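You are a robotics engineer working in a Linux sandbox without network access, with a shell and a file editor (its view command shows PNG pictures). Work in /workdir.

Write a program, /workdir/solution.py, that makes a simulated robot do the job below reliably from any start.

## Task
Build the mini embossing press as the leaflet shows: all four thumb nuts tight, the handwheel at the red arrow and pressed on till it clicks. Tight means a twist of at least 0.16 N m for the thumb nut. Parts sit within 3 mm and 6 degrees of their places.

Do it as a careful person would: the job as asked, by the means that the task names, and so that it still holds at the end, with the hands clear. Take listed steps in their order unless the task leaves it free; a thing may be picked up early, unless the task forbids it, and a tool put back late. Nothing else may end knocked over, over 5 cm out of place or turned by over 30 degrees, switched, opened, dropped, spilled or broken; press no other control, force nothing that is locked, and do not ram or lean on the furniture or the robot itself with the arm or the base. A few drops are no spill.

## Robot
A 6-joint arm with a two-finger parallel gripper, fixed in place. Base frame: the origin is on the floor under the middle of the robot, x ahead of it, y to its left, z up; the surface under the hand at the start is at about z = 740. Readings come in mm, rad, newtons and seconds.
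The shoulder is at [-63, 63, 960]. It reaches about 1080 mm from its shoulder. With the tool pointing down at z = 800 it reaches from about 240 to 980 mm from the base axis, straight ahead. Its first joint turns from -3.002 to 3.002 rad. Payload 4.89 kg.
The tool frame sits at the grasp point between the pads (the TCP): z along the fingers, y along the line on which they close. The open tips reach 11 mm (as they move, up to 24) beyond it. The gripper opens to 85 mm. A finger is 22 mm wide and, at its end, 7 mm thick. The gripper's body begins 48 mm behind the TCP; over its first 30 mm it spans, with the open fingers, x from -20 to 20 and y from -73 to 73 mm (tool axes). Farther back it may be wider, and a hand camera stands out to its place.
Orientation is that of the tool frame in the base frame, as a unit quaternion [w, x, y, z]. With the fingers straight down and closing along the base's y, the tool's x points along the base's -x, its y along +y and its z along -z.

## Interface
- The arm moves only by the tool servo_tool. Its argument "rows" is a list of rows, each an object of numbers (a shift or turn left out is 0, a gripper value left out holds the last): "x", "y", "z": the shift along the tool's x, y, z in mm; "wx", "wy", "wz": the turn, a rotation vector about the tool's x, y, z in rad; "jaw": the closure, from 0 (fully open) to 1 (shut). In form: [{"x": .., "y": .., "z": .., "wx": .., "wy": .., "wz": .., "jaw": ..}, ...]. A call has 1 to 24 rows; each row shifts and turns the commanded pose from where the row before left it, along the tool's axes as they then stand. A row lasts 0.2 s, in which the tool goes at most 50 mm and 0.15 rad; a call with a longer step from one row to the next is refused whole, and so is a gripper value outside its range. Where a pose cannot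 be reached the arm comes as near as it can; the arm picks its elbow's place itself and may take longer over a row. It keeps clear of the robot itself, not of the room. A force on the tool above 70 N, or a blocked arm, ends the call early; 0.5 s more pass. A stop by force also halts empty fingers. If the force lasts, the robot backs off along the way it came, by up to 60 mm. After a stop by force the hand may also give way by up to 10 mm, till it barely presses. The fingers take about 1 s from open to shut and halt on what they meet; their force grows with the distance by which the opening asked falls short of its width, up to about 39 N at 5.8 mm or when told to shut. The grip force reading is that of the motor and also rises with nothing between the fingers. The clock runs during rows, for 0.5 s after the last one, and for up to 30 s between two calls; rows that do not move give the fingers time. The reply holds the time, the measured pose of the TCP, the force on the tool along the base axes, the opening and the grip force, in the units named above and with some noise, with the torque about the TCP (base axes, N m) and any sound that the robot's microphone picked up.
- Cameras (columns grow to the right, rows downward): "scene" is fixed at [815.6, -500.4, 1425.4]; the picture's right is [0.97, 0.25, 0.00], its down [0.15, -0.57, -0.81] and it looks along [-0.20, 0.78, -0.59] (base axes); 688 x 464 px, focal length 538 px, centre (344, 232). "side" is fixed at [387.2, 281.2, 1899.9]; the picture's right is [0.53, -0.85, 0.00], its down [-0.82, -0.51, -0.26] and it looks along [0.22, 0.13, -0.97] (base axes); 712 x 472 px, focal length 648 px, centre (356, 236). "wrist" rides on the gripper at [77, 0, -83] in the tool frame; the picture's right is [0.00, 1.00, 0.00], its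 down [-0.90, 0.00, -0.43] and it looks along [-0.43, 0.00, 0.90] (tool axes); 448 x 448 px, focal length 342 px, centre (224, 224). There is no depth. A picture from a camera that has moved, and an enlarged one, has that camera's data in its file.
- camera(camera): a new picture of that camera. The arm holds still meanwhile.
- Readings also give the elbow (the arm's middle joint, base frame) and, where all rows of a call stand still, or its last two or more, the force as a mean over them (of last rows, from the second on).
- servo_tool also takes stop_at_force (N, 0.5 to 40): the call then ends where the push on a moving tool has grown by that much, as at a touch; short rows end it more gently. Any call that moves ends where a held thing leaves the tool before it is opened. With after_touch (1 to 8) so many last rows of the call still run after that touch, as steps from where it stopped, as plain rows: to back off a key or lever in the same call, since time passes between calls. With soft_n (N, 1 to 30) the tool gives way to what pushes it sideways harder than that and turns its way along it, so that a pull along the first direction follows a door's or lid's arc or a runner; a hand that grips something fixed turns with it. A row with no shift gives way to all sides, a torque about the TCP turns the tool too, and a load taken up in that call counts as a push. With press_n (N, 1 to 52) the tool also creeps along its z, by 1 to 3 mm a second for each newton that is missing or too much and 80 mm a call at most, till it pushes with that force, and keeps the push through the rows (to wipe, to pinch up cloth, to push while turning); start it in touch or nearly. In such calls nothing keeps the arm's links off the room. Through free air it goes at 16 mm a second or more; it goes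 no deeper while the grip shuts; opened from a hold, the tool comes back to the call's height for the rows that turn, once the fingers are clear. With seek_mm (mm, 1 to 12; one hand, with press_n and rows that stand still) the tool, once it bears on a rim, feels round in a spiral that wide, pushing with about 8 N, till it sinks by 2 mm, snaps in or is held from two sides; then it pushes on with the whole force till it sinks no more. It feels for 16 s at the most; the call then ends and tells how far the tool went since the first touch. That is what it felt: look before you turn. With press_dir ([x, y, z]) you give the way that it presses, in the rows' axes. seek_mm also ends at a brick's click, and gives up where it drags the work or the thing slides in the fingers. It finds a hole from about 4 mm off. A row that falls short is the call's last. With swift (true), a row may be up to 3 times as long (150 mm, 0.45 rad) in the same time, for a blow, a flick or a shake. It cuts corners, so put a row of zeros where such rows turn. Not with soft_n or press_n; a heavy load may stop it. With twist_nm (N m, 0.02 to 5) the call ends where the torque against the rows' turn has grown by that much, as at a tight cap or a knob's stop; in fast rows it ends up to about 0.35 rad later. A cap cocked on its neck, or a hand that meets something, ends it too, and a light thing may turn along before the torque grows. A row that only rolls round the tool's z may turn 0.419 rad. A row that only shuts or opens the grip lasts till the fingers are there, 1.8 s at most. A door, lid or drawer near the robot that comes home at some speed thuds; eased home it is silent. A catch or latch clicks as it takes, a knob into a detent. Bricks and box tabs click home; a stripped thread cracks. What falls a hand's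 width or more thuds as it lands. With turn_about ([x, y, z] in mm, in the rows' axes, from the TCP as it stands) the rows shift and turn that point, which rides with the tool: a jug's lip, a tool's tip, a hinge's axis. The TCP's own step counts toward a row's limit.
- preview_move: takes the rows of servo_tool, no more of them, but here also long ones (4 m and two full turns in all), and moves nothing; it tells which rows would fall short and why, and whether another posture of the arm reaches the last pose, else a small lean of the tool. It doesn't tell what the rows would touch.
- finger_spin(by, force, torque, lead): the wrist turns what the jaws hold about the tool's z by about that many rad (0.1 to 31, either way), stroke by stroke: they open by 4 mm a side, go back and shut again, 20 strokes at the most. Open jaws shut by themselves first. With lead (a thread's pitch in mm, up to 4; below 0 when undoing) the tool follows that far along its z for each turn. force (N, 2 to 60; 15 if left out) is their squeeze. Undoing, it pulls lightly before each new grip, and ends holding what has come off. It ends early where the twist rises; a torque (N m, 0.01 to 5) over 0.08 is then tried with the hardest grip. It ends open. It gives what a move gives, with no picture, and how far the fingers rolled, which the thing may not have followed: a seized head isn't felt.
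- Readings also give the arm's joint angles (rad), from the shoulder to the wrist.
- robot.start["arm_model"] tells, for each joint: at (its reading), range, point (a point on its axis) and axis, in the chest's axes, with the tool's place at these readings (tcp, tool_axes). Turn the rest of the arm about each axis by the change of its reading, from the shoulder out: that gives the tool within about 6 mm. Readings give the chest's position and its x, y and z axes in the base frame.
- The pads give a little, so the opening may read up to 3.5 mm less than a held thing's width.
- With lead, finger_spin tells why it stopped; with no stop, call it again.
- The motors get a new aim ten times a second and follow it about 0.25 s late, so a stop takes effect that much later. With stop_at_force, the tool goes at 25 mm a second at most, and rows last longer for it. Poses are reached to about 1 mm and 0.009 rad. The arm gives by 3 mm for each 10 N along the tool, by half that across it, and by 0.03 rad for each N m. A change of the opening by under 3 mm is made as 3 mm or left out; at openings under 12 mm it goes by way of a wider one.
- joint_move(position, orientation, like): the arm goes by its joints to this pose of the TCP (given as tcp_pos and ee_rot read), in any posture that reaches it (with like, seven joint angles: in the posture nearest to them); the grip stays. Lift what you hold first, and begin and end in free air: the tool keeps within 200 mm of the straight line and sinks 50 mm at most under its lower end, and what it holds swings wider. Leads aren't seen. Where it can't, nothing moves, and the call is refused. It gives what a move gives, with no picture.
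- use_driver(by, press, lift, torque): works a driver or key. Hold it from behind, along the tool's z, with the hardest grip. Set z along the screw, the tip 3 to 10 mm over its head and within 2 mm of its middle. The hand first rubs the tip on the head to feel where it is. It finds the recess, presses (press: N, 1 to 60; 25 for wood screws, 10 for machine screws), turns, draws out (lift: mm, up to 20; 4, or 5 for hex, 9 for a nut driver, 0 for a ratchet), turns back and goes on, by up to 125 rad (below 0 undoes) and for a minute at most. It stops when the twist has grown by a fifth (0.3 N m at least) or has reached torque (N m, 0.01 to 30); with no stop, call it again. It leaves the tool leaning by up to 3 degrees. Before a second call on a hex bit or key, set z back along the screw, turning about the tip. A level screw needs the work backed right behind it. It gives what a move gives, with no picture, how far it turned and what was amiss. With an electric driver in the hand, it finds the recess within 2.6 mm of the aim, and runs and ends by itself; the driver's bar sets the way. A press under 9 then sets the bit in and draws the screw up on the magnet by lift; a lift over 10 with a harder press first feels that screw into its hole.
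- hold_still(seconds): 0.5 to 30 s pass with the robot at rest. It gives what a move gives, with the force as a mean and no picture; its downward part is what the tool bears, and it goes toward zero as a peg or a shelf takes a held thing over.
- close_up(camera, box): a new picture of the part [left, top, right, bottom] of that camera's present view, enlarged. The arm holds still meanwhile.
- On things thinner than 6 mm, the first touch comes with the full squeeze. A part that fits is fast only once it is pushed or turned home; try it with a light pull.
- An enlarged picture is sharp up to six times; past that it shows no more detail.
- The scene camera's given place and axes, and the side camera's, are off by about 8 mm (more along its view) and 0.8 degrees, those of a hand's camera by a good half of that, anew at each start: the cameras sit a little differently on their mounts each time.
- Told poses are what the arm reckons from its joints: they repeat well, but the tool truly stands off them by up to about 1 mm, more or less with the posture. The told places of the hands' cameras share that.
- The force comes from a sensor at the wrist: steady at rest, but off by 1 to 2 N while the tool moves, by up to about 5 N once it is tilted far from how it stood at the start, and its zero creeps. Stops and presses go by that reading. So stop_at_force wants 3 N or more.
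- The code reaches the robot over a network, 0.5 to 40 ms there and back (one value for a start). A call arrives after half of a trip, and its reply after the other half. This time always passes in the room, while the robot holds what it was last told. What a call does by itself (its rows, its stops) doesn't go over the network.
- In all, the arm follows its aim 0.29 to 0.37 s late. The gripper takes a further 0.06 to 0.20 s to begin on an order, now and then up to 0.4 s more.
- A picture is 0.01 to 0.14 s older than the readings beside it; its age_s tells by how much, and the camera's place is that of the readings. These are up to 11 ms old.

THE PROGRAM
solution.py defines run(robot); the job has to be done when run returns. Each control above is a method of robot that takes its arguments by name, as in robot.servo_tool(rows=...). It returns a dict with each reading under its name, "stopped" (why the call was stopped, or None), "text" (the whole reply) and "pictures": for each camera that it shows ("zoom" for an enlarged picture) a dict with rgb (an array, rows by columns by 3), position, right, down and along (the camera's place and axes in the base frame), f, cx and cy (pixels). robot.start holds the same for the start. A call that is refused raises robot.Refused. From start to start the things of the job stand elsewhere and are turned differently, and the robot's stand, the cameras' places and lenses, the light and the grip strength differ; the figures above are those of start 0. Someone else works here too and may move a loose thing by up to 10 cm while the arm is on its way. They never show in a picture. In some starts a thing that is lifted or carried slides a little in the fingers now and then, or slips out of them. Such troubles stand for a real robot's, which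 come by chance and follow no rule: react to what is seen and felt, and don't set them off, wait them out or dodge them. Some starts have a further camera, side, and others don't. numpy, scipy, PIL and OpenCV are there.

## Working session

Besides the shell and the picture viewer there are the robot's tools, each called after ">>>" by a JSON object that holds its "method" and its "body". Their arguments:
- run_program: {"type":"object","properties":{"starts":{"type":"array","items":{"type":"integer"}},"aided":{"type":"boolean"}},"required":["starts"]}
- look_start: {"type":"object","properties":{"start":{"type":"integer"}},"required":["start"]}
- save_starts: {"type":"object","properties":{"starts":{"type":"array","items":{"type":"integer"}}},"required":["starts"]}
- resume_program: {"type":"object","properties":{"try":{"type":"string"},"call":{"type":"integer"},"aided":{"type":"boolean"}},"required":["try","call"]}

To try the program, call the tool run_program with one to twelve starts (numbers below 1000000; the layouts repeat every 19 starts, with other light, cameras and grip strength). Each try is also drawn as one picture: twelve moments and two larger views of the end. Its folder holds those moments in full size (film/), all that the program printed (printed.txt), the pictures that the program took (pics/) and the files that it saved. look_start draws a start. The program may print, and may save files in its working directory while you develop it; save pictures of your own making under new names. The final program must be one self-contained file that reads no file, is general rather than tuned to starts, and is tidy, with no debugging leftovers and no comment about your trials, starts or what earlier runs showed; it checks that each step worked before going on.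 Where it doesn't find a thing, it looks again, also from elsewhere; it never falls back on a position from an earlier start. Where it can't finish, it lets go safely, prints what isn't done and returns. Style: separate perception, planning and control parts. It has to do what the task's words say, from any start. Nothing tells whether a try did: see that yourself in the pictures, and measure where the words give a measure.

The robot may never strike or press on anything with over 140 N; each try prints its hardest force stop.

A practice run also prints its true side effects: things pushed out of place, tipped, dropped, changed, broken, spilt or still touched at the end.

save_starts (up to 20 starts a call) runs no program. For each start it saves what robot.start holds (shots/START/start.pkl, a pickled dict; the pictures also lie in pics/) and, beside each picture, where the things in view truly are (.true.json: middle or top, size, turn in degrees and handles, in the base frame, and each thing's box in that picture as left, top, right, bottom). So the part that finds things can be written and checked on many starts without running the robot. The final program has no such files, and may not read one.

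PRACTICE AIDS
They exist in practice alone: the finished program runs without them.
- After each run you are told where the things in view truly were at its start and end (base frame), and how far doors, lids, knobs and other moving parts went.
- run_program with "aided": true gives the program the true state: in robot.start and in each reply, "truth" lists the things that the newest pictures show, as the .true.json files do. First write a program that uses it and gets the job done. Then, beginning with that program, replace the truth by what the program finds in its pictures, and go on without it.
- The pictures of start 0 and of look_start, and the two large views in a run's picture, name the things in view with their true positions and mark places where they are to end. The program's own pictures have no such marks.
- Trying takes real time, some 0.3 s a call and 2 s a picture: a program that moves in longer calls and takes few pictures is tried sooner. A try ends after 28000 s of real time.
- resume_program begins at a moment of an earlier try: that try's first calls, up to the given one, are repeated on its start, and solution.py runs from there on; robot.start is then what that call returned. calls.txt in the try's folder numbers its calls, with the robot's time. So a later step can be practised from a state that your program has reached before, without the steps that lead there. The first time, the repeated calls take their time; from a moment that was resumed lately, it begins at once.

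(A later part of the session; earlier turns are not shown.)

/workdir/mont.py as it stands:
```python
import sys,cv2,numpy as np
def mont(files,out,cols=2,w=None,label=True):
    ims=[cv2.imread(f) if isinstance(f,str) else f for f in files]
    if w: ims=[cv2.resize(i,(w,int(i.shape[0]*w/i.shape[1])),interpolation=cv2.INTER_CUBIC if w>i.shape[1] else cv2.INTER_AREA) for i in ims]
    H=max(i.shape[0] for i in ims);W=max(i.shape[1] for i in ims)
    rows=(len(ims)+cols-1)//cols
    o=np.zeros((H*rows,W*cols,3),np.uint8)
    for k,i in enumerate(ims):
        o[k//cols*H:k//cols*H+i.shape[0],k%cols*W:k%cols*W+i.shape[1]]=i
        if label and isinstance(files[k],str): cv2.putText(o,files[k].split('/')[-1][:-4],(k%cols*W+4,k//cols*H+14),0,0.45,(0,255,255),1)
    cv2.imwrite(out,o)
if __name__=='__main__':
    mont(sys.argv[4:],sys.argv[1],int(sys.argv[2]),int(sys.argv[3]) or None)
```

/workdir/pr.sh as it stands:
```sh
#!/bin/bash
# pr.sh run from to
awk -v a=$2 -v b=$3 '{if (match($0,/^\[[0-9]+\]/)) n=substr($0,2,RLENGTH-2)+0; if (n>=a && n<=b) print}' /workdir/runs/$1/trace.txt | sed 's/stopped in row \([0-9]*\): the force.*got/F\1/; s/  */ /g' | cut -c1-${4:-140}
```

```bash
cd /workdir && cat src/42_plan.py
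```

```text
@dataclass
class Grasp:
    """A part's pose in the tool frame, with its width there."""
    hold: np.ndarray
    width: float
    cost: float = 0.0


@dataclass
class Pick:
    thing: Thing
    grasp: Grasp
    opening: float
    cost: float

    @property
    def tool(self):
        return self.thing.pose @ inv(self.grasp.hold)


@dataclass
class Plan:
    """A pick and where the part then goes: a pose in the base's axes if it is fitted, else one on the table."""
    pick: Pick
    goal: np.ndarray
    fitted: bool
    cost: float = 0.0


@dataclass
class Stroke:
    """A push with shut fingers from a tool pose along a run, up to a force."""
    start: np.ndarray
    run: np.ndarray
    force: float


def grasps_of(grips):
    result = []
    for grip in grips:
        down = X if grip.across[2] > 0.9 else unit(grip.across[2] * grip.across - Z)
        for lean, side in itertools.product(grip.leans, (1, -1)):
            z = about(grip.across, lean) @ down
            x = np.cross(grip.across, z)
            place = grip.anchor + z * (grip.depth - tip_reach(grip.width)) + x * grip.slide
            result.append(Grasp(inv(frame(np.column_stack([side * x, side * grip.across, z]), place)), grip.width, grip.cost))
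    return result


def tilt_of(tool):
    return np.degrees(np.arccos(np.clip(-tool[2, 2], -1, 1)))


def way_out(tool):
    """The direction in which open fingers leave a part: as nearly up as their faces allow."""
    return unit(Z - tool[2, 1] * tool[:3, 1])


def resting(shape, turn, place, ground):
    """The pose of a shape that stands on the ground with its middle over the place."""
    return frame(turn, np.r_[place[:2] - (turn @ shape.middle)[:2], ground - (shape.hull @ turn[2]).min()])


class Planner:
    """Chooses grasps, places, viewpoints and routes that the arm can reach and that keep clear of everything."""

    AMPLE = 20.0

    def __init__(self, kinematics, world, mount):
        self.kinematics, self.world, self.mount = kinematics, world, mount

    def room_for(self, points, things):
        """The least distance, up to an ample one, between the points and the site or the things."""
        least = min(self.AMPLE, self.world.site.clearance(points).min())
        for thing in things if least > 0 else []:
            near = points[points[:, 2] < apply(thing.pose, thing.shape.hull)[:, 2].max() + least]
            near = near[np.square(near - thing.centre).sum(1) < (thing.shape.radius + least) ** 2]
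            if len(near):
                least = min(least, thing.shape.solid.distance(apply(inv(thing.pose), near)).min())
        return least

    def clearance(self, tools, opening, things, load=None, slack=1.0, margin=2.5):
        """How clear the hand, the arm and a load stay at these poses; negative if one is out of reach."""
        if not all(self.kinematics.reaches(tool, slack) for tool in tools):
            return -1.0
        skin, least = hand_shape(round(opening)).skin, self.AMPLE
        groups = [(skin[skin[:, 2] > -30], 0), (skin[skin[:, 2] <= -30], margin)]
        for points, spare in groups + ([(apply(load.pose, load.shape.skin), 0)] if load else []):
            if least > 0:
                least = min(least, self.room_for(np.concatenate([apply(tool, points) for tool in tools]), things) - spare)
        if least > 0:
            least = min(least, self.room_for(np.concatenate([self.kinematics.undersides(tool) for tool in tools]), things))
        return least

    def others(self, *excluded):
        return [thing for thing in self.world.things if thing not in excluded]

    # Routes

    def leg(self, start, end, stride):
        """Poses on an even sweep round the robot from one pose to the other, turning as the joints would."""
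        kinematics = self.kinematics
        first, last = (np.r_[kinematics.joints(pose), kinematics.polar(pose)] for pose in (start, end))
        for count in itertools.count(int(norm(end[:3, 3] - start[:3, 3]) / stride) + 1):
            poses = [frame(kinematics.orientation(q), kinematics.origin + radius * towards(heading) + height * Z)
                     for *q, radius, heading, height in np.linspace(first, last, count + 1)]
            steps = np.array([step_between(a, b) for a, b in zip(poses, poses[1:])])
            if norm(steps[:, :3], axis=1).max() <= stride and norm(steps[:, 3:], axis=1).max() < 8:
                return poses[1:]

    def raised(self, tool, height):
        """The pose lifted to that height, and drawn in or out as far as the arm's reach demands."""
        tool = shifted(tool, max(0.0, height - tool[2, 3]) * Z)
        outward = towards(self.kinematics.polar(tool)[1])
        candidates = (shifted(tool, distance * outward) for distance in sorted(range(-240, 200, 12), key=abs))
        return next((pose for pose in candidates if self.kinematics.reaches(pose, 0.5)), None)

    def stairs(self, start, poses, is_free):
        """Waypoints beneath the poses that keep a load as low as it can stay, and rise only where they must."""
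        waypoints = []
        for height in np.arange(start[2, 3], poses[0][2, 3] - 20, 20):
            low = list(itertools.takewhile(is_free, (shifted(pose, (height - pose[2, 3]) * Z) for pose in poses)))
            if len(low) > 3:
                waypoints, poses = waypoints + [low[0], low[-1]], poses[len(low) - 1:]
        return waypoints + [poses[0], poses[-1]]

    def route(self, start, end, opening, load=None):
        """One straight leg, or legs up, across and down that go no higher than need be; None if there are none."""
        def room(*poses):
            return self.clearance(poses, opening, self.world.things, load, 0)

        def beside_press(pose):
            middle = apply(inv(self.world.press.pose) @ pose, load.centre)
            return room(pose) > 17 and (abs(middle[:2]) > BASE.shape.hull.max(0)[:2] + 20).any()

        at_start, at_end = room(start), room(end)
        heights = max(start[2, 3], end[2, 3]) + np.array([0, 25, 50, 80, 120, 170, 230, 300])
        for needed in (14, 5) if at_end > 0 else ():
            if end[2, 3] < start[2, 3] + 40 or not load:
                if room(start, *self.leg(start, end, 16)) >= needed:
                    return [(start, end)]
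            for top, over in ((self.raised(start, height), self.raised(end, height)) for height in heights):
                across = [] if top is None or over is None else [top] + self.leg(top, over, 16)
                if (across and room(*across) >= needed
                        and (at_start <= 0 or room(*self.leg(start, top, 16)) >= min(needed, at_start / 2))
                        and room(*self.leg(over, end, 16)) >= min(needed, at_end / 2)):
                    middle = self.stairs(start, across, beside_press) if load else [top, over]
                    return [leg for leg in itertools.pairwise([start, *middle, end]) if norm(step_between(*leg)) > 0.05]
        return None

    # Viewpoints

    def viewing(self, target, distance, turn):
        """The tool pose that has the target in the part of the picture that the fingers leave free."""
        sight = turn @ self.mount[:3, :3] @ about(X, 8) @ Z
        return frame(turn, target - distance * sight - turn @ self.mount[:3, 3])

    def viewpoints(self, target, distance, start, count, opening, load, apart=26):
        """Tool poses near the start that look at the target from different sides."""
        outward, here = heading_of(target - self.kinematics.origin), self.kinematics.joints(start)
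        rated = []
        for heading, pitch, roll in itertools.product(range(0, 360, 45), (15, 0, -15, -30), (0, -15, 15, -30, 30)):
            tool = self.viewing(target, distance, pointing_down(outward + heading, pitch) @ about(X, roll))
            if self.kinematics.reaches(tool):
                sight = unit(target - apply(tool, self.mount[:3, 3]))
                slant = np.degrees(np.arccos(-sight[2]))
                rated.append((abs(slant - 24) / 10 + tilt_of(tool) / 25 + abs(self.kinematics.joints(tool) - here)[5], tool, sight))
        chosen = []
        for _, tool, sight in sorted(rated, key=lambda entry: entry[0]):
            if len(chosen) < count and all(sight @ other < np.cos(np.radians(apart)) for _, other in chosen):
                if self.clearance([tool], opening, self.world.things, load) > 15:
                    chosen.append((tool, sight))
        return [tool for tool, _ in chosen]

    def survey(self, shift=0.0):
        """Tool poses high over the table that between them see all of it that is within reach."""
        site, poses = self.world.site, []
        for radius, target, azimuths in ((490, 565, range(-20, 100, 16)), (660, 850, range(76, -30, -16))):
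            for azimuth in np.add(azimuths, shift):
                eye = self.kinematics.origin * [1, 1, 0] + (site.level + 430) * Z + radius * towards(azimuth)
                aim = eye + (target - radius) * towards(azimuth) - 430 * Z
                pitch = np.degrees(np.arcsin(-self.mount[0, 2]) - np.arctan2(target - radius, 430)) - 8
                tool = self.viewing(aim, norm(aim - eye), pointing_down(azimuth, pitch))
                in_room = site.grid.read(site.indoors, np.array([tool[:3, 3], eye, aim])) > [150, 90, 0]
                if in_room.all() and self.clearance([tool], FULL_OPENING, []) > 10:
                    poses.append(tool)
        return poses

    def calibration(self):
        """Tool poses that see the base from two heights, turned and tilted all ways."""
        target, poses = apply(self.world.press.pose, 40 * Z), []
        outward = heading_of(target - self.kinematics.origin)
        for heading, pitch, distance in ((-150, 0, 360), (-100, 25, 270), (-60, -20, 360), (-20, 0, 250), (0, -25, 330), (20, 20, 380),
                                         (60, -15, 260), (100, 25, 370), (150, 0, 260), (150, 25, 330), (90, 0, 300), (0, 5, 300)):
            options = [self.viewing(target, distance, pointing_down(outward + heading, pitch + change)) for change in (0, 12, -12, 24)]
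            poses += [tool for tool in options if self.clearance([tool], FULL_OPENING, self.world.things) > 15][:1]
        return poses

    # Picking and placing

    def pick(self, thing, grasp, things):
        """The pick with the opening that keeps the fingers clearest, or None."""
        tool = thing.pose @ inv(grasp.hold)
        if tilt_of(tool) > 62 or abs(tool[2, 1]) > 0.7:
            return None
        own, shut = thing.shape.solid, hand_shape(round(grasp.width + 3)).skin
        if own.distance(apply(inv(grasp.hold), shut)).min() < 0.3 or self.clearance([tool], grasp.width, things) < 1.5:
            return None
        tools = [shifted(tool, back * way_out(tool)) for back in (0, 14, 30, 55)]
        openings = {min(grasp.width + 2 * gap, FULL_OPENING) for gap in ((9, 6, 4) if thing.kind is not BASE else (6,))}
        room, opening = max((self.clearance(tools, opening, things + [thing]), opening) for opening in openings)
        mishaps = sum(np.exp(-norm(step_between(tool, failed)) / 10) for failed in self.world.blocked)
        cost = grasp.cost + (tilt_of(tool) / 25) ** 2 + 6 / max(room, 1) + 8 * mishaps
        return Pick(thing, grasp, opening, cost) if room > 1.5 else None

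    def picks(self, thing, things=None):
        things = self.others(thing) if things is None else things
        if thing.kind in (LONG, IDLE):
            thing.pose = spun_towards(thing.pose, X, about(Z, heading_of(thing.pose[:, 0])))
        picks = (self.pick(thing, grasp, things) for grasp in grasps_of(thing.kind.grips))
        return sorted(filter(None, picks), key=lambda pick: pick.cost)

    def free_places(self, kind):
        taken = [thing.pose[:3, 3] for thing in self.world.fitted if thing.kind is kind]
        return [place for place in kind.seat.places if all(norm(place - other) > 20 for other in taken)]

    def room_to_fit(self, kind, grasp, goal, things, press, slack=2.0):
        """How clear the hand stays while it fits a part held so; negative where it cannot."""
        seat, way = kind.seat, press.pose[:3, :3] @ kind.seat.way
        tool = shifted(press.pose @ goal @ inv(grasp.hold), seat.let_go * way)
        if tilt_of(tool) > seat.steepest + 5 * (2 - slack) or not self.kinematics.reaches(tool, slack):
            return -1.0
        tools = [shifted(tool, back * way) for back in (0, 12, *seat.looks)]
        room = self.clearance(tools, min(grasp.width + 7, FULL_OPENING), things + [press], slack=slack / 2, margin=0)
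        if kind is WHEEL and room > 0:
            wheels = np.concatenate([apply(pose @ grasp.hold, kind.shape.skin) for pose in tools])
            room = min(room, self.room_for(wheels, things) - 1)
        return room

    def fitting(self, kind, grasp, things, press=None):
        """The cost and the goal, in the base's axes, of the best way to fit a part held so; or None."""
        options, press = [], press or self.world.press
        for place, turn in itertools.product(self.free_places(kind), kind.seat.turns or kind.alike):
            goal = frame(turn, place)
            room = self.room_to_fit(kind, grasp, goal, things, press)
            if room > 0.8:
                tool = press.pose @ goal @ inv(grasp.hold)
                camera_low = tool[2, 0] < -0.5
                options.append(((tilt_of(tool) / 15) ** 2 + 3 / room + 0.1 * self.kinematics.joints(tool)[5] ** 2 + 2 * camera_low, goal))
        return min(options, key=lambda option: option[0], default=None)

    def direct(self, picks, things):
        """The best plan that takes a part straight to its place, or None."""
        best = None
        for pick in picks:
            if best and pick.cost > best.cost:
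                break
            option = self.fitting(pick.thing.kind, pick.grasp, things)
            if option and (best is None or pick.cost + option[0] < best.cost):
                best = Plan(pick, option[1], True, pick.cost + option[0])
        return best

    def open_ground(self, things, bare=False):
        """For each cell, how far it is to the nearest thing, edge of a mat or uneven ground."""
        site = self.world.site
        free = site.even & (cv2.morphologyEx(site.heights, cv2.MORPH_GRADIENT, np.ones((3, 3), np.uint8)) == 0)
        for thing in things:
            free &= ~site.grid.filled(apply(thing.pose, thing.shape.hull))
        return depth_in(free & (site.heights == site.level) if bare else free)

    def spots(self, shape, near, things):
        """Free spots for a part that are easy to reach, nearest first."""
        site = self.world.site
        places, room = site.grid.places[::14, ::14].reshape(-1, 2), self.open_ground(things)[::14, ::14].ravel()
        radius = norm(places - self.kinematics.origin[:2], axis=1)
        cost = norm(places - near[:2], axis=1) + 4 * np.maximum(shape.radius + 45 - room, 0) + 2 * np.maximum(radius - 780, 0)
        fine = (room > shape.radius + 6) & (radius > 420) & (radius < 860)
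        return places[fine][np.argsort(cost[fine])]

    def putting_down(self, thing, grasp, up, spots, things, then_fit):
        """A pose on one of the spots in which a part held so can be left with that side up; or None."""
        rest, outward = upright(up), heading_of(thing.centre - self.kinematics.origin)
        if tilt_of(frame(rest) @ inv(grasp.hold)) > 60 or abs((rest @ grasp.hold[1, :3])[2]) > 0.45:
            return None
        facing = heading_of(rest @ grasp.hold[1, :3]) - 90
        for spot, heading in itertools.product(spots, (0, 45, -45, 90, -90, 135, -135, 180)):
            pose = resting(thing.shape, about(Z, outward + heading - facing) @ rest, spot, self.world.site.ground(spot))
            tool = pose @ inv(grasp.hold)
            if self.clearance([tool], grasp.width, [], slack=2) < 1.5:
                continue
            tools = [shifted(tool, back * way_out(tool)) for back in (0, 25, 60)]
            if self.clearance(tools, min(grasp.width + 10, FULL_OPENING), things) > 1.5:
                if not then_fit or self.direct(self.picks(Thing(thing.kind, pose), things), [t for t in things if t is not self.world.press]):
                    return pose
                then_fit -= 1
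                if not then_fit:
                    break
        return None

    def ups_of(self, thing):
        """How far the part is from upright, and the ways it may rest, each with that same measure, best first."""
        def askew(up):
            return np.degrees(np.arccos(np.clip(max((turn @ up)[2] for turn in thing.kind.alike), -1, 1)))

        ups = np.unique(np.round([turn @ up for up in thing.kind.ups for turn in thing.kind.alike], 6) + 0.0, axis=0)
        return askew(thing.pose[2, :3]), sorted(((askew(up), unit(up)) for up in ups), key=lambda pair: pair[0])

    def indirect(self, picks, aside=None):
        """A plan that leaves a part easier to take than it is now, or else aside from a point; or None."""
        if not picks:
            return None
        thing = picks[0].thing
        things, (now, ups) = self.others(thing), self.ups_of(thing)
        spots = self.spots(thing.shape, thing.centre, things)
        if aside is not None:
            spots = spots[norm(spots - aside[:2], axis=1) > 150]
        for askew, up in ups:
            if askew < 1 or askew < now - 40 or aside is not None:
                leans = [pick.cost + (tilt_of(frame(upright(up)) @ inv(pick.grasp.hold)) / 25) ** 2 for pick in picks]
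                for index in np.argsort(leans)[:8]:
                    pose = self.putting_down(thing, picks[index].grasp, up, spots[:10], things, 3 * (askew < 1 and aside is None))
                    if pose is not None:
                        return Plan(picks[index], pose, False, leans[index] + 10)
        return None

    def clearing(self, thing, picks):
        """A plan that takes a neighbour of the part, or of the press, out of the hand's way; or None."""
        press, neighbours = self.world.press, self.others(thing, self.world.press)
        for point in (thing.centre, press.centre):
            for other in sorted(neighbours, key=lambda other: norm(other.centre - point))[:3]:
                rest = self.others(thing, other, press)
                freed = self.picks(thing, rest + [press])
                plan = (freed and not picks or self.direct(freed, rest)) and self.indirect(self.picks(other), point)
                if plan:
                    return plan
        crowd = [other for other in neighbours if norm(other.centre - thing.centre) < thing.shape.radius + other.shape.radius + 30]
        return next(filter(None, (self.indirect(self.picks(other), thing.centre) for other in crowd if not picks)), None)

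    def plan(self, thing):
        """The next move for this part: to its place, to a better rest, a neighbour's, or else onto open ground."""
        picks = self.picks(thing)
        return (self.direct(picks, self.others(thing, self.world.press)) or self.indirect(picks)
                or self.clearing(thing, picks) or self.indirect(picks, thing.centre))

    # Pushing with shut fingers

    def stroke(self, tip, run, pushed, things, force):
        """The most upright stroke that takes the finger tips from that point along the run; or None."""
        for pitch, heading in itertools.product((0, 20, -20, 40, 55), range(0, 360, 45)):
            turn = pointing_down(heading_of(pushed.pose[:, 0]) + heading, pitch)
            start = frame(turn, tip - tip_reach(0) * turn[:, 2] + 11 * abs(turn[2, 0]) * Z)
            if (self.clearance([shifted(start, height * Z) for height in (0, 20, 40)], 0, things + [pushed]) > 1.5
                    and self.clearance([shifted(start, share * run) for share in (0.3, 0.6, 1)], 0, things) > 1):
                return Stroke(start, run, force)
        return None

    def shoves(self, thing):
        """Strokes that push a part along its ground, first of all those after which it can be taken."""
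        things, points, rated = self.others(thing), apply(thing.pose, thing.shape.skin), []
        lowest = points[:, 2].min()
        for way, distance in itertools.product(map(towards, range(0, 360, 30)), (14, 30, 70)):
            if min(self.room_for(points + share * distance * way + 4 * Z, things) for share in (0.3, 0.6, 1)) > 0:
                back = ((thing.centre - points) @ way).max()
                strokes = (self.stroke(np.r_[(thing.centre - (back + gap) * way)[:2], height], (gap - 9 + distance) * way, thing, things, 7)
                           for height in (lowest + 4, thing.centre[2]) for gap in (15, 40))
                stroke, moved = next(filter(None, strokes), None), Thing(thing.kind, shifted(thing.pose, distance * way))
                if stroke and self.world.site.grid.read(self.world.site.area, moved.centre + 40 * way):
                    cost = min([pick.cost for pick in self.picks(moved, things)] + [50])
                    rated.append((cost + self.kinematics.polar(moved.pose)[0] / 100, stroke))
        return [stroke for _, stroke in sorted(rated, key=lambda pair: pair[0])]

    # The base's own place

    def suits(self, pose):
        """Whether the hand can work on all four posts and press the wheel on with the base at this pose."""
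        press = Thing(BASE, pose, self.world.press.shape)
        over_posts = [frame(pointing_down(heading_of(post - self.kinematics.origin) + turn), post)
                      for post in apply(pose, POSTS + 140 * Z) for turn in (-135, -45, 45, 135)]
        wheel = apply(pose, [(x, y, 0) for x in (90, 115, 140, 165) for y in (-22, 22)])
        site = self.world.site
        return ((site.ground(wheel) == site.level).all() and self.clearance(over_posts, 40, [], slack=3) > 10 and
                any(self.fitting(WHEEL, grasp, [], press) for grasp in grasps_of(WHEEL.grips[3:4])))

    def suits_well(self, pose):
        return all(self.suits(nudged(pose, np.array([0, 0, 0, 0, 0, angle]))) for angle in (0, -5, 5))

    def press_picks(self):
        """The ways to lift the press: by a socket while that is free, by the handle once the nuts are on."""
        grips = BASE.grips if self.free_places(NUT) else [HANDLE_GRIP]
        return list(filter(None, (self.pick(self.world.press, grasp, self.world.loose) for grasp in grasps_of(grips))))

    def press_move(self):
        """A plan that sets the base down where it suits, moving it as little as can be; or None."""
        press, site, loose, picks = self.world.press, self.world.site, self.world.loose, self.press_picks()
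        room, rated = self.open_ground(loose, bare=True), []
        rim = np.array([(85 * x, 75 * y, 0) for x in np.linspace(-1, 1, 9) for y in np.linspace(-1, 1, 9)])
        shifts = np.array([(x, y, 0) for x in range(-180, 181, 12) for y in range(-180, 181, 12)], float)
        for angle in range(-180, 180, 10):
            turned = nudged(press.pose, np.array([0, 0, 0, 0, 0, angle]))
            least = site.grid.read(room, apply(turned, rim) + shifts[:, None]).min(1)
            costs = norm(shifts, axis=1) + abs(angle) / 2 + 4 * np.maximum(30 - least, 0)
            rated += [(costs[k], shifted(turned, shifts[k])) for k in np.flatnonzero(least > 8)]
        for cost, pose in sorted(rated, key=lambda pair: pair[0])[:4000]:
            if self.suits_well(pose):
                for pick in sorted(picks, key=lambda pick: pick.cost):
                    if self.pick(Thing(BASE, pose, press.shape), pick.grasp, loose):
                        return Plan(pick, pose, False, cost)
        return None
```

```bash
cd /workdir && cat src/26_world.py src/50_arm.py; ./pr.sh 029_start113 590 700 170 | head -70
```

```text
class Site:
    """A map of what is not a part: the table, its mats, the leaflet, other clutter and the walls."""

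    LEAFLET_HEIGHT, LEAFLET_DEPTH, LEAFLET_SLOPE = 275, 200, np.tan(np.radians(60))

    def __init__(self, views, things, level):
        self.grid = grid = Grid((-500, -900), (1500, 1300))
        self.level = level = round(16 * level) / 16
        masks = [unhidden(view, things) for view in views]
        wood, seen = grid.cover(views, masks, ("wood",), level)
        tops = self.groups(opened(wood > (0.6 if len(views) > 2 else 0.4), 29), 10)
        if not tops:
            raise Setback("the table is not in sight")
        top = np.concatenate(tops)
        table, low, high = grid.filled(top), top.min(0), top.max(0)
        self.area = (depth_in(table) > 10) & (norm(grid.places, axis=2) < 1230)
        self.extent = (low + high) / 2, max(high - low) / 2
        self.heights = np.full(table.shape, level, np.float32)
        mats = self.add_mats(opened(grid.cover(views, masks, ("mat",), level + MAT_THICKNESS)[0] > 0.5, 4) & (depth_in(table) > 12))

        foreign = cv2.blur(grid.cover(views, masks, NOT_GROUND, level)[0], (9, 9)) > 0.5
        for blob in blobs(opened(table & ndimage.binary_fill_holes(foreign), 31), 0):
            if max(cv2.minAreaRect(grid.places[blob])[1]) > 320:
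                self.add_leaflet(grid.places[blob])
            else:
                self.heights = np.maximum(self.heights, level + np.minimum(2 * depth_in(blob), 150))

        plain = np.where(mats, wood < 0.5, (wood > 0.5) | (seen < 0.5)) & (depth_in(table) > 20)
        self.even = ~opened(~plain, 4) & (self.heights == level + MAT_THICKNESS * mats)
        robot = [350 * towards(heading)[:2] for heading in range(0, 360, 15)]
        self.indoors = depth_in(grid.filled(np.r_[top, robot]))
        self.heights = cv2.dilate(self.heights, np.ones((3, 3), np.uint8))

    def groups(self, mask, gap):
        """The places of the mask's cells, grouped over gaps of twice this width; largest first."""
        return [self.grid.places[blob & mask] for blob in blobs(depth_in(~mask) < gap, 15000)]

    def add_mats(self, brown):
        mats = np.zeros_like(brown)
        for places in self.groups(brown, 20):
            rectangle = cv2.minAreaRect(places)
            if min(rectangle[1]) > 120:
                mats |= self.grid.filled(cv2.boxPoints(rectangle))
        self.heights[mats] += MAT_THICKNESS
        return mats

    def add_leaflet(self, places):
        """The leaflet leans back from its straight foot, which faces the robot."""
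        def straightness(heading):
            depths = places @ towards(heading)[:2]
            return np.sum(depths < depths.min() + 8)

        turn = about(Z, max(heading_of(places.mean(0)) + np.arange(-45, 45, 0.5), key=straightness))[:2, :2]
        depths, sideways = (places @ turn).T
        behind, along = np.moveaxis(self.grid.places @ turn - [np.percentile(depths, 0.5), 0], -1, 0)
        front = sideways[depths < depths.min() + 40]
        under = (along > front.min() - 10) & (along < front.max() + 10) & (behind > -5)
        rise = np.minimum((behind + 5) * self.LEAFLET_SLOPE, self.LEAFLET_HEIGHT) * (under & (behind < self.LEAFLET_DEPTH))
        self.heights = np.maximum(self.heights, self.level + rise)
        self.area &= ~ndimage.binary_dilation(under, iterations=4)

    def admit(self, point):
        """Notes that there is no wall around this place of the hand."""
        self.indoors = np.maximum(self.indoors, 150 - norm(self.grid.places - point[:2], axis=2))

    def ground(self, points):
        return self.grid.read(self.heights, points)

    def clearance(self, points):
        """About how far the points stay from the walls and from all that stands on the table."""
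        ground = self.ground(points)
        flat = ground <= self.level + MAT_THICKNESS
        return np.minimum((points[..., 2] - ground) * np.where(flat, 2, 0.5), self.grid.read(self.indoors, points) - 5)


class World:
    """All that is known of the table: the site, the loose parts, and the press as far as it is built."""

    def __init__(self):
        self.site, self.press, self.loose, self.fitted = None, None, [], []
        self.press_lost, self.blocked = False, []

    @property
    def things(self):
        return self.loose + ([self.press] if self.press else [])

    @property
    def pieces(self):
        """The loose parts, the base and the fitted parts, each by itself."""
        return self.loose + [Thing(BASE, self.press.pose)] + [Thing(part.kind, self.press.pose @ part.pose) for part in self.fitted]

    @property
    def ground(self):
        return self.site.level, self.site.level + MAT_THICKNESS

    def missing(self):
        """The kinds of which a part is neither fitted nor in sight."""
        kinds = [thing.kind for thing in self.loose + self.fitted]
        return [kind for kind in ORDER if kinds.count(kind) < len(kind.seat.places)]

    def fit_on(self, kind, pose):
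        """Notes that a part now sits on the base, at this pose in the base's axes."""
        self.fitted.append(Thing(kind, pose))
        self.press.shape = self.press.shape.carrying(kind.shape, pose)

    def loosen(self, part, pose):
        """Notes that a fitted part has come loose and lies at this pose."""
        others, self.fitted, self.press.shape = [other for other in self.fitted if other is not part], [], BASE.shape
        for other in others:
            self.fit_on(other.kind, other.pose)
        self.loose.append(Thing(part.kind, pose))

    def window(self, centre, reach):
        grid = Grid(centre[:2] - reach, centre[:2] + reach)
        return grid, self.site.grid.read(self.site.area, grid.places)

    def find_press(self, views, centre, reach):
        """Searches for the press. Fitted parts may hide its arrow; then it counts as turned by as little as can be."""
        ground = (self.site.level,) * 2
        found = next(find((BASE,), views, self.loose, *self.window(centre, reach), ground, like=self.press), None)
        if found and self.fitted and found.pose[:3, 0] @ self.press.pose[:3, 0] < 0:
            found.pose = found.pose @ frame(HALF_TURN[1])
        self.press = found or self.press
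        return bool(found)

    def confirm(self, thing, views):
        """Fits a known thing anew; tells whether it is still there, or None where the views do not show it."""
        views = best_views(thing, views, self.things, 0.4 if thing is self.press else 0.65)
        if not views:
            return None
        fit = locate(thing, views, self.things, doubt_of(thing, 2, 6))
        trace("  confirm", thing.kind.name, np.round(step_between(thing.pose, fit.pose), 1), round(fit.support, 2), level=2)
        if fit.support > 0.45:
            thing.pose = fit.pose
        return bool(fit.support > 0.45)

    def update(self, views, centre, reach, doubted=()):
        """Brings what is known of the loose parts around the centre up to date; doubted ones must be found anew."""
        there = self.confirm(self.press, views)
        if there is not None or self.press_lost:
            self.press_lost = not (there or self.find_press(views, self.press.centre, max(reach, 260)))
        verdicts = [(thing, self.confirm(thing, views)) for thing in self.loose]
        self.loose = [thing for thing, there in verdicts if there is None or there and thing not in doubted]
        grid, area = self.window(centre, reach)
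        for kinds in LOOKALIKES:
            hints = [thing for thing in doubted if thing not in self.loose and thing.kind in kinds]
            for thing in find(kinds, views, self.things, grid, area, self.ground, hints):
                self.loose.append(thing)
                if thing.kind.axis is X:
                    self.lay_level(thing, views)

    def rests(self, thing):
        """Whether the thing bears on the ground or on another thing, and is not inside of one."""
        points = apply(thing.pose, np.r_[[thing.shape.middle], thing.shape.skin])
        gaps = np.min([piece.shape.solid.distance(apply(inv(piece.pose), points)) for piece in self.pieces], axis=0)
        return gaps[0] > -4.5 and min(gaps.min(), (points[:, 2] - self.site.ground(points)).min() - thing.kind.stand) < 4

    def add_astray(self, kind, views, centre, reach, hints=()):
        """Searches the views thoroughly for one more part of the kind, wherever it has come to rest."""
        found = find_astray(kind, views, self.pieces, *self.window(centre, reach), self.site.level, hints) if views else []
        self.loose += list(itertools.islice(filter(self.rests, found), 1))
        trace("  astray", kind.name, [(np.round(t.centre), np.round(t.pose[2, :3], 2), self.rests(t)) for t in found[:1]])

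    def cocked_tables(self, views):
        """The fitted feed tables that the views show off their seats, each with the pose that it has now."""
        pieces, result = self.pieces, []
        for part, piece in zip(self.fitted, pieces[len(self.loose) + 1:]):
            shown = best_views(piece, views, pieces, 0.25) if part.kind is FEED else []
            if shown:
                fit = locate(piece, shown, pieces, (3, 2, 4, 3, 6, 2), piece.pose[:3, :3])
                rise = (apply(fit.pose, part.shape.hull) - apply(piece.pose, part.shape.hull))[:, 2].max()
                trace("  table", len(shown), np.round(step_between(piece.pose, fit.pose), 1), round(rise, 1), round(fit.support, 2))
                if fit.support > 0.55 and rise > 3:
                    result.append((part, fit.pose))
        return result

    def lay_level(self, roller, views):
        """The ground beneath a roller tells its height better than its picture does."""
        height = self.site.ground(roller.centre) + roller.shape.hull[:, 2].max()
        if abs(roller.pose[2, 0]) < 0.06 and roller.centre[2] < height + 6 and height < self.ground[1] + 16:
            roller.pose = frame(about(Z, heading_of(roller.pose[:, 0])), np.r_[roller.pose[:2, 3], height])
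            views = best_views(roller, views, self.things, 0.5)
            roller.pose = locate(roller, views, self.things, doubt_of(roller, 4, 6)).pose if views else roller.pose
# ======================================================================================
# Control
# ======================================================================================

class Arm:
    """Moves the tool and the fingers, and keeps track of the commanded pose."""

    def __init__(self, robot):
        self.robot, self.reading = robot, robot.start
        self.aim, self.doubt = self.pose, 1.0
        self.clicked = False

    @property
    def pose(self):
        w, x, y, z = self.reading["ee_rot"]
        return frame(Rotation.from_quat([x, y, z, w]).as_matrix(), self.reading["tcp_pos"])

    @property
    def width(self):
        return self.reading["width"]

    @property
    def force(self):
        return np.array(self.reading.get("mean force", self.reading["wrist_force"]))

    def order(self, control, **arguments):
        """Calls one of the robot's controls; tells whether that ran to its end."""
        try:
            self.reading = reply = control(**arguments)
        except self.robot.Refused as refusal:
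            self.aim = self.pose
            raise Setback(f"a move was refused ({refusal})") from refusal
        self.clicked |= any(line.startswith("heard") and ("snap" in line or "click" in line) for line in reply["text"].splitlines())
        trace(*[line for line in reply["text"].splitlines() if line.startswith("heard")], level=1 if "heard" in reply["text"] else 9)
        if reply["stopped"] or "out of reach" in reply["text"]:
            trace("   stop:", reply["stopped"] or "reach", np.round(self.pose[:3, 3], 1), np.round(self.force, 1), self.width)
            self.aim, self.doubt = self.pose, 0.6
            if "left the tool" in str(reply["stopped"]):
                raise Setback("the part slipped out of the fingers")
            return False
        return True

    def follow(self, poses, settle=2, **options):
        """Runs through the poses, one row each, and settles there; tells whether it got to the last."""
        poses = list(poses) + [poses[-1]] * settle
        for first in range(0, len(poses), 24):
            rows = []
            for pose in poses[first:first + 24]:
                step = inv(self.aim) @ pose
                rows.append(dict(zip(("x", "y", "z", "wx", "wy", "wz"),
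                                     map(float, np.r_[step[:3, 3], np.radians(turn_of(step))]))))
                self.aim, self.doubt = pose, self.doubt + 0.005 * norm(step[:3, 3])
            if not self.order(self.robot.servo_tool, rows=rows, **options):
                return False
        return True

    def trust_reading(self):
        """In free air: blends the measured pose into the tracked command."""
        gain = self.doubt ** 2 / (self.doubt ** 2 + 0.3 ** 2)
        self.aim = frame(self.aim[:3, :3] if self.doubt < 0.8 else self.pose[:3, :3],
                         self.aim[:3, 3] + gain * (self.pose[:3, 3] - self.aim[:3, 3]))
        self.doubt = max(0.15, self.doubt * np.sqrt(1 - gain))

    def line(self, goal, stride=25.0, **options):
        """Goes straight to the goal in rows of about that stride."""
        step = step_between(self.aim, goal)
        count = int(max(1, norm(step[:3]) / stride, np.ceil(norm(step[3:]) / 8)))
        return self.follow([nudged(self.aim, step * (k + 1) / count) for k in range(count)], **options)

    def press(self, way, force, seek=None):
        """Pushes along the way with that force; with a seek width it also feels round for the hole."""
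        options = {"seek_mm": seek} if seek else {}
        self.order(self.robot.servo_tool, rows=[{}] * (2 if seek else 10), press_n=float(force),
                   press_dir=(way @ self.aim[:3, :3]).tolist(), **options)
        self.aim, self.doubt = self.pose, 0.6

    def grip(self, width):
        """Sets the opening; a width of zero grips with the full force."""
        self.order(self.robot.servo_tool, rows=[{"jaw": float(np.clip(1 - width / FULL_OPENING, 0, 1))}])

    def spin(self, **options):
        self.order(self.robot.finger_spin, **options)
        self.aim, self.doubt = self.pose, 0.6


class Eyes:
    """Takes pictures with the hand's camera."""

    def __init__(self, robot, arm):
        self.robot, self.arm = robot, arm
        self.first = robot.start["pictures"]["wrist"]
        self.mount = inv(arm.pose) @ camera_pose(self.first)
        self.calibration = Calibration()

    def view(self, picture, load=None):
        return View(picture, self.calibration, camera_pose(picture) @ inv(self.mount), self.arm.width, load)

    def look(self, past=None):
        """A new view, if need be past a part in the fingers."""
        return self.view(self.robot.camera(camera="wrist")["pictures"]["wrist"], past)

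    def look_closely(self, centre, radius):
        """An enlarged view of the ball around the centre."""
        local = apply(inv(self.arm.pose @ self.mount @ self.calibration.error), centre)
        size, focal = len(self.first["rgb"]), self.first["f"]
        half = np.clip(focal * radius / local[2], size / 12, size / 2)
        middle = np.clip(local[:2] / local[2] * focal + size / 2, half, size - half)
        box = [int(edge) for edge in (*(middle - half), *(middle + half))]
        return self.view(self.robot.close_up(camera="wrist", box=box)["pictures"]["zoom"])

    def overview(self):
        """The views of the fixed cameras at the start."""
        pictures = [picture for name, picture in self.robot.start["pictures"].items() if name != "wrist"]
        return [View(picture, Calibration(cast=colour_cast([picture]))) for picture in pictures]
[591] handle plate [769. 272. 775.] [-0. 0.01 1. ] tilt 0 w 15.6 34 cost 0.7 fit [ 0. 0. 102.]
[595] recheck [-0.5 -0.2 0.2 0.3 -0.3 -0. ] 0.94
[597] recheck [ 0.3 0. -0.3 0.1 0.1 -0. ] 0.94
[598] width 16.0 of 15.6
[601] hold [ 0.09 0.36 0.48 -0.5 -0.33 -0.01] 0.92
[603] DROP handle plate [748. 370. 883.] to press 133 t 5.9 in 3.0 9.5
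Setback: dropped for the test.
[610] sought; missing []
[610] SNAP
[614] handle plate [763. 346. 771.] [-0.12 -0.1 0.99] tilt 9 w 15.6 34 cost 0.9 fit [ 0. 0. 102.]
[618] recheck [-0.5 0.3 -0.4 -0. -0.4 0.1] 0.96
[620] recheck [-0.1 -0. -0.2 -0.1 -0. 0. ] 0.92
[621] width 16.0 of 15.6
[624] hold [ 0.35 0.24 0.3 -0.04 -0.12 0.2 ] 0.88
Setback: there is no free route.
[624] viewpoint skipped: there is no free route
[624] viewpoint skipped: there is no free route
[624] viewpoint skipped: there is no free route
acks: advance(builder, kind, setbacks), 30):
 ~~~~~~~^^^^^^^^^^^^^^^^^^^^^^^^^^^^^^^^^^^^^^^^^^^^^^^^^^^^^^^^^^^^^^^^
 File "solution.py", line 2384, in persist
 recover(builder, pending)
 ~~~~~~~^^^^^^^^^^^^^^^^^^
 File "solution.py", line 2369, in recover
 builder.inspect(world.press.centre, 240, 380, 3)
 ~~~~~~~~~~~~~~~^^^^^^^^^^^^^^^^^^^^^^^^^^^^^^^^^
 File "solution.py", line 1976, in inspect
 self.world.update(views, centre, reach, doubted)
 ~~~~~~~~~~~~~~~~~^^^^^^^^^^^^^^^^^^^^^^^^^^^^^^^
 File "solution.py", line 1248, in update
 for thing in find(kinds, views, self.things, grid, area, self.ground, hints):
 ~~~~^^^^^^^^^^^^^^^^^^^^^^^^^^^^^^^^^^^^^^^^^^^^^^^^^^^^^^^^^^^
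 File "solution.py", line 1059, in find
 cover = grid.cover(views, [unhidden(view, things) for view in views], kinds[0].hue, floor + shown_height(kinds))[0]
 ~~~~~~~~~~^^^^^^^^^^^^^^^^^^^^^^^^^^^^^^^^^^^^^^^^^^^^^^^^^^^^^^^^^^^^^^^^^^^^^^^^^^^^^^^^^^^^^^^^^^^^^^
 File "solution.py", line 828, in cover
 return total[..., 0] / np.maximum(total[..., 1], 0.5), total[..., 1]
 ~~~~~^^^^^^^^
TypeError: 'int' object is not subscriptable
```

```bash
cd /workdir && cat dev.py tail_dev.py t46.py; cat src/40_kin.py
```

```text
import glob,pickle,time,sys,os
os.environ.setdefault('OMP_NUM_THREADS','1');os.environ.setdefault('OPENBLAS_NUM_THREADS','1')
for _f in sorted(glob.glob('/workdir/src/[0-9]*.py')): exec(compile(open(_f).read(),_f,'exec'))
from mont import mont
np.set_printoptions(precision=2,suppress=True,linewidth=170)
def load(run):
    d=pickle.load(open(glob.glob(f'/workdir/runs/{run}*/log.pkl')[0],'rb'))
    return d['log'] if isinstance(d,dict) else d
def draw(view,lines,up=2,res=None,text=None):
    im=cv2.resize(np.clip(view.rgb,0,255).astype(np.uint8)[...,::-1],None,fx=up,fy=up,interpolation=cv2.INTER_CUBIC)
    for k,l in enumerate(lines):
        for i,p in enumerate(l.pixels):
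            col=(0,255,0) if l.rim[i] else (255,200,0)
            if res is not None and not (abs(res[k][0][i])<1 and res[k][1][i]>0.3): col=(0,0,255)
            cv2.circle(im,tuple(int(v) for v in np.round(((p+.5)*up-.5)*16)),12,col,-1,cv2.LINE_AA,4)
    if text: cv2.putText(im,text,(4,14),0,0.5,(0,255,255),1)
    return im
def site_image(site,things=(),box=(50,-350,1400,1050)):
    h=site.heights-site.level
    im=np.dstack([np.clip(60+h*.7,0,255),np.where(h>4,110,170)*site.even+40,np.where(site.area,160,40)]).astype(np.uint8)
    im[site.indoors<5]=(0,0,0)
    for t in things:
        for c in t.shape.corners:
            cv2.polylines(im,[cv2.convexHull(np.round(site.grid.cells(apply(t.pose,c))).astype(np.int32))],True,(255,255,255),1)
    a,b=site.grid.cells(box[:2]).astype(int),site.grid.cells(box[2:]).astype(int)
    return np.ascontiguousarray(im[a[1]:b[1],a[0]:b[0]][::-1])
class End(BaseException): pass
class Replay:
    """Feeds back the replies of a recorded try."""
    Refused=RuntimeError
    def __init__(self,run,upto=None):
        d=pickle.load(open(glob.glob(f'/workdir/runs/{run}/log.pkl')[0],'rb'));self.start,self.log=d['start'],d['log'];self.i=0;self.upto=upto or len(self.log)
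    def reply(self,i):
        r=dict(self.log[i][2]);r['pictures']={k:dict(p,rgb=cv2.imdecode(p['rgb'],1)) for k,p in r['pictures'].items()};return r
    def __getattr__(self,name):
        def call(**kw):
            while self.i<self.upto and self.log[self.i][0]!=name and name in('camera','close_up'): 
                if self.log[self.i][0] in('camera','close_up'): raise End('diverged at %d'%self.i)
                self.owner.arm.reading=self.log[self.i][2];self.i+=1
            if self.i>=self.upto: raise End('end')
            if self.log[self.i][0]!=name:
                return next(r for n,_,r in self.log[:self.i][::-1] if 'tcp_pos' in r)
            self.i+=1;return self.reply(self.i-1)
        return call
    def views(self,cal,idx=None):
        mount=inv(Arm(self).pose)@camera_pose(self.start['pictures']['wrist']);w=self.start['width'];out={}
        for i,(n,k,r) in enumerate(self.log):
            w=r.get('width',w)
            if r['pictures'] and n in('camera','close_up') and (idx is None or i in idx):
                p=list(self.reply(i)['pictures'].values())[0];out[i]=View(p,cal,camera_pose(p)@inv(mount),w)
        return out
def replay(run,upto=None,level=1):
    global TRACE
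    TRACE=level;r=Replay(run,upto);b=Builder(r);r.owner=b
    try: build(b)
    except (End,Setback) as e: print('replay over:',e,r.i)
    return b,r
def bgr(v): return np.clip(v.rgb,0,255).astype(np.uint8)[...,::-1].copy()
def over(v,thing,up=2,blockers=(),text=None,crop=None):
    l=outline(thing.shape,thing.pose,v,blockers);sc=np.median(norm(l.gains,axis=1)) if len(l.points) else 1
    res=find_edges(l,max(1.5,.7*sc),v.likeness(*thing.kind.colours)) if len(l.points) else None
    if res is not None: res=(res[0]/(1.5*np.hypot(.45,.2*sc)),res[1])
    im=draw(v,[l],up,[res] if res is not None else None)
    if crop:
        c=(v.project(thing.centre)*up).astype(int);h=int(crop*v.scale(thing.centre)*up);c=np.clip(c,0,im.shape[0]);im=np.pad(im,((h,h),(h,h),(0,0)))[c[1]:c[1]+2*h,c[0]:c[0]+2*h].copy()
    if text: cv2.putText(im,text,(4,20),0,0.7,(0,255,255),2)
    return im
_t=open('/workdir/tail_dev.py').read()
_KINDS={k.name:k for k in ORDER+(BASE,)}
exec(_t[_t.index('def _snap('):_t.index('def advance(')])
def at(run,call,level=1):
    """builder restored at the snapshot at or before that call, replaying from there"""
    global TRACE
    TRACE=level;r=Replay(run);S=pickle.load(open(f'/workdir/runs/{run}/log.pkl','rb'))['snaps'];k=max(k for k in S if k<=call)
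    b=Builder(r);r.owner=b;_restore(b,S[k]);r.i=k;return b,r


# ---- development only ----
TRACE = 1
RESUME = None
_run, _advance, _get_ready = run, advance, get_ready
_KINDS = {k.name: k for k in ORDER + (BASE,)}
_SNAPS = {}
class _Recorder:
    def __init__(self, robot):
        self.robot, self.start, self.log = robot, robot.start, []
        self.Refused = robot.Refused
    def __getattr__(self, name):
        def call(**kw):
            reply = getattr(self.robot, name)(**kw)
            keep = dict(reply)
            keep["pictures"] = {k: dict(p, rgb=cv2.imencode(".png", np.ascontiguousarray(p["rgb"]))[1]) for k, p in reply.get("pictures", {}).items()}
            self.log.append((name, kw, keep))
            return reply
        return call
def trace(*words, level=1):
    if TRACE >= level:
        print(f"[{len(_REC.log)}]" if "_REC" in globals() else "", *words, flush=True)
def _snap(b):
    w = b.world
    site = {k: v for k, v in w.site.__dict__.items() if k != "grid"}
    return dict(site=site, press=w.press.pose, loose=[(t.kind.name, t.pose) for t in w.loose], fitted=[(t.kind.name, t.pose) for t in w.fitted],
                cal=(b.eyes.calibration.error, b.eyes.calibration.cast), aim=b.arm.aim, reading={k: v for k, v in b.arm.reading.items() if k != "pictures"})
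def _restore(b, s):
    w = b.world
    w.site = Site.__new__(Site); w.site.__dict__.update(s["site"]); w.site.grid = Grid((-500, -900), (1500, 1300))
    w.press, w.loose, w.fitted = Thing(BASE, s["press"]), [Thing(_KINDS[n], p) for n, p in s["loose"]], []
    for n, p in s["fitted"]: w.fit_on(_KINDS[n], p)
    b.eyes.calibration.error, b.eyes.calibration.cast = s["cal"]
    b.arm.aim, b.arm.reading = s["aim"], s["reading"]
def advance(builder, *a):
    if "_REC" in globals():
        _SNAPS[len(_REC.log)] = _snap(builder)
        trace("SNAP")
    return _advance(builder, *a)
def get_ready(builder):
    if RESUME:
        return _restore(builder, _OLD["snaps"][RESUME[1]])
    _get_ready(builder)
    if "_REC" in globals():
        _SNAPS[len(_REC.log)] = _snap(builder)
def run(robot):
    import pickle, time, traceback
    global _REC, _OLD
    np.set_printoptions(suppress=True, linewidth=170)
    _REC = _Recorder(robot); t0 = time.time(); c0 = time.process_time()
    if RESUME:
        _OLD = pickle.load(open(f"/workdir/runs/{RESUME[0]}/log.pkl", "rb"))
        _REC.start, _REC.log = _OLD["start"], _OLD["log"][:RESUME[1]]
    import io, contextlib
    with open("trace.txt", "w") as out, contextlib.redirect_stdout(out):
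        try:
            _run(_REC)
        except Exception:
            print(traceback.format_exc()[-1200:])
        finally:
            pickle.dump(dict(start=dict(_REC.start), log=_REC.log, snaps=_SNAPS), open("log.pkl", "wb"))
    print("".join(l for l in open("trace.txt") if not l.startswith("["))[-900:], end="")
    print("real s", round(time.time() - t0), "cpu", round(time.process_time() - c0), "calls", len(_REC.log), "pictures", sum(n in ("camera", "close_up") for n, _, _ in _REC.log))
DROPS = None   # (seed, chance, names or None, (first, last) seconds after gripping)
_go, _pick, _done = Builder.go, Builder.lift, {}
def _lift(self, way):
    _done["t"] = self.arm.reading["clock"]
    return _pick(self, way)
Builder.lift = _lift
def _go_dropping(self, goal, stride=45.0):
    if DROPS and self.load and self.load.kind is not BASE and stride == 32:
        name = self.load.kind.name
        key = (name, len(self.world.fitted))
        rng = _done.setdefault("rng", np.random.default_rng(DROPS[0] + int(abs(self.eyes.first["position"][0]) * 10)))
        if key not in _done and (DROPS[2] is None or any(n in name for n in DROPS[2])):
            _done[key] = 1
            legs = self.planner.route(self.arm.aim, goal, self.arm.width, self.load)
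            if legs and rng.random() < DROPS[1]:
                when, t, poses = rng.uniform(*DROPS[3]), self.arm.reading["clock"] - _done["t"], []
                t0 = t
                for leg in legs:
                    for p in self.planner.leg(*leg, stride):
                        t += 0.2
                        if t < when: poses.append(p)
                    t += 0.5
                if poses: self.arm.follow(poses, 0)
                self.arm.grip(min(self.grasp.width + 8, 85))
                trace("DROP", name, np.round(self.arm.pose[:3, 3]), "to press", round(norm((self.arm.pose[:3, 3] - self.world.press.centre)[:2])), "t", round(when, 1), "in", round(t0, 1), round(t, 1))
                self.grasp = Grasp(self.grasp.hold, 999)
                raise Setback("dropped for the test")
    return _go(self, goal, stride)
Builder.go = _go_dropping
LAB = None   # (names, repeats): only pick, carry and drop these
_build = build
def build(builder):
    if not LAB:
        return _build(builder)
    world, planner = builder.world, builder.planner
    get_ready(builder)
    if not planner.suits_well(world.press.pose):
        persist(builder, lambda _: shift_press(builder), 4)
    for name in LAB[0]:
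        kind = next(k for k in ORDER if name in k.name)
        for n in range(LAB[1]):
            def step(setbacks):
                for key in [k for k in _done if not isinstance(k, str)]: del _done[key]
                try:
                    return advance(builder, kind, setbacks)
                except Setback as s:
                    if "for the test" not in str(s): raise
                    recover(builder, s)
                    return True
            ok = persist(builder, step, 12)
            print("LAB", name, n, ok)
            if not ok:
                if builder.holds(): builder.set_aside()
                break
LOSE = None  # seed: the believed pose of the press is upset after each stage
_fit_all = fit_all
def fit_all(builder, kind):
    _fit_all(builder, kind)
    if LOSE and kind is not WHEEL:
        rng = _done.setdefault("rng2", np.random.default_rng(LOSE + int(abs(builder.eyes.first["position"][0]) * 10)))
        if rng.random() > 0.3: return
        builder.withdraw()
        step = np.r_[rng.uniform(5, 100) * towards(rng.uniform(0, 360)), 0, 0, rng.uniform(-25, 25)]
        trace("LOSE", np.round(builder.world.press.pose[:3, 3]), round(heading_of(builder.world.press.pose[:, 0])), "by", np.round(step))
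        builder.world.press.pose = nudged(builder.world.press.pose, step)
        persist(builder, lambda _: builder.inspect_press(), 4)
        trace("FOUND", np.round(builder.world.press.pose[:3, 3]), round(heading_of(builder.world.press.pose[:, 0])))
from dev import *
import dev
for run in ('026_start20','026_start34'):
    S=pickle.load(open(f'runs/{run}/log.pkl','rb'))['snaps'];b=Builder(Replay(run));seen=set()
    for c,s in sorted(S.items()):
        n=len(s['fitted'])
        if n in seen: continue
        seen.add(n);dev._restore(b,s);w,p=b.world,b.planner
        kind=next(k for k in ORDER if p.free_places(k));th=min((t for t in w.loose if t.kind is kind),key=lambda t:norm(t.centre-w.press.centre))
        plan=p.plan(th)
        if not plan or not plan.fitted: continue
        w.loose.remove(th);load=Thing(kind,plan.pick.grasp.hold);start=shifted(plan.pick.tool,40*way_out(plan.pick.tool))
        end=shifted(w.press.pose@plan.goal@inv(load.pose),kind.seat.looks[0]*w.press.pose[:3,:3]@kind.seat.way)
        t=time.time();legs=p.route(start,end,plan.pick.grasp.width,load)
        print(kind.name[:8],round(time.time()-t,1),[(round(norm((e-s)[:2,3])),round((e-s)[2,3])) for s,e in legs])
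# ======================================================================================
# Planning
# ======================================================================================

class Kinematics:
    """Closed-form kinematics of the arm in its elbow-up posture."""

    LOWER_HALF = np.array([-Z] + [towards(heading) * np.cos(dip) - Z * np.sin(dip)
                                  for heading in range(0, 360, 45) for dip in (0, 0.8)])

    def __init__(self, start):
        model = start["arm_model"]
        points, side = np.array(model["point"]), np.array(model["axis"][1])
        in_plane = points - np.outer(points @ side, side)
        self.origin = points[0] + start["chest position"]
        self.upper, self.fore = norm(in_plane[3] - in_plane[1]), norm(in_plane[4] - in_plane[3])
        self.offset = (points[5] - points[0]) @ side
        self.wrist = (points[5] - points[6]) @ model["axis"][5]
        self.hand = (model["tcp"] - points[5]) @ model["axis"][6]
        self.limits = np.delete(model["range"], 2, axis=0)

    def joints(self, pose):
        """The six joint angles (rad) for a tool pose, or None where it is out of reach."""
        centre = pose[:3, 3] - self.hand * pose[:3, 2] - self.origin
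        radius = np.hypot(centre[0], centre[1])
        if radius < self.offset + 120:
            return None
        swing = np.arctan2(centre[1], centre[0]) - np.arcsin(self.offset / radius)
        m = about(Z, -np.degrees(swing)) @ pose[:3, :3] * [-1, 1, -1]
        dip = np.arctan2(m[0, 2], m[2, 2])
        out = np.sqrt(radius ** 2 - self.offset ** 2) - self.wrist * np.cos(dip)
        up = centre[2] + self.wrist * np.sin(dip)
        bend = (out ** 2 + up ** 2 - self.upper ** 2 - self.fore ** 2) / (2 * self.upper * self.fore)
        if abs(bend) > 1:
            return None
        elbow = np.arccos(bend)
        lift = np.arctan2(out, up) - np.arctan2(self.fore * np.sin(elbow), self.upper + self.fore * bend)
        return np.array([swing, lift, elbow, lift + elbow - dip,
                         np.pi / 2 + np.arcsin(np.clip(m[1, 2], -1, 1)), -np.arctan2(m[1, 0], m[1, 1])])

    def polar(self, pose):
        """The pose's radius, heading and height as seen from the first joint."""
        place = pose[:3, 3] - self.origin
        return norm(place[:2]), heading_of(place), place[2]

    def orientation(self, q):
        angles = [q[1] + q[2] - q[3], np.pi / 2 - q[4], -q[5]]
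        return about(Z, np.degrees(q[0])) @ Rotation.from_euler("YXZ", angles).as_matrix() * [-1, 1, -1]

    def reaches(self, pose, slack=1.0):
        """Whether the pose keeps clear of joint stops, a stretched elbow, a folded wrist and the robot's body."""
        q = self.joints(pose)
        if q is None:
            return False
        inside = np.minimum(q - self.limits[:, 0], self.limits[:, 1] - q).min() > 0.03 + 0.07 * slack
        return bool(inside and q[1] > 0.04 * slack - 0.25 and q[2] > 0.15 + 0.12 * slack and np.sin(q[4]) > 0.4 + 0.1 * slack)

    def undersides(self, pose):
        """Points on the lower half of the wrist housings and the forearm."""
        q = self.joints(pose)
        out, side = towards(np.degrees(q[0])), towards(np.degrees(q[0]) + 90)
        dip = q[1] + q[2] - q[3]
        centre = pose[:3, 3] - self.hand * pose[:3, 2]
        first = centre - self.wrist * (np.cos(dip) * out - np.sin(dip) * Z)
        elbow = self.origin + self.upper * (np.sin(q[1]) * out + np.cos(q[1]) * Z)
        knots = [centre + 70 * pose[:3, 2], centre, first, first - self.offset * side, elbow]
        spine = np.concatenate([np.linspace(a, b, int(norm(b - a) / 40) + 2) for a, b in zip(knots, knots[1:])])
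        return (spine[:, None] + 56 * self.LOWER_HALF).reshape(-1, 3)
```

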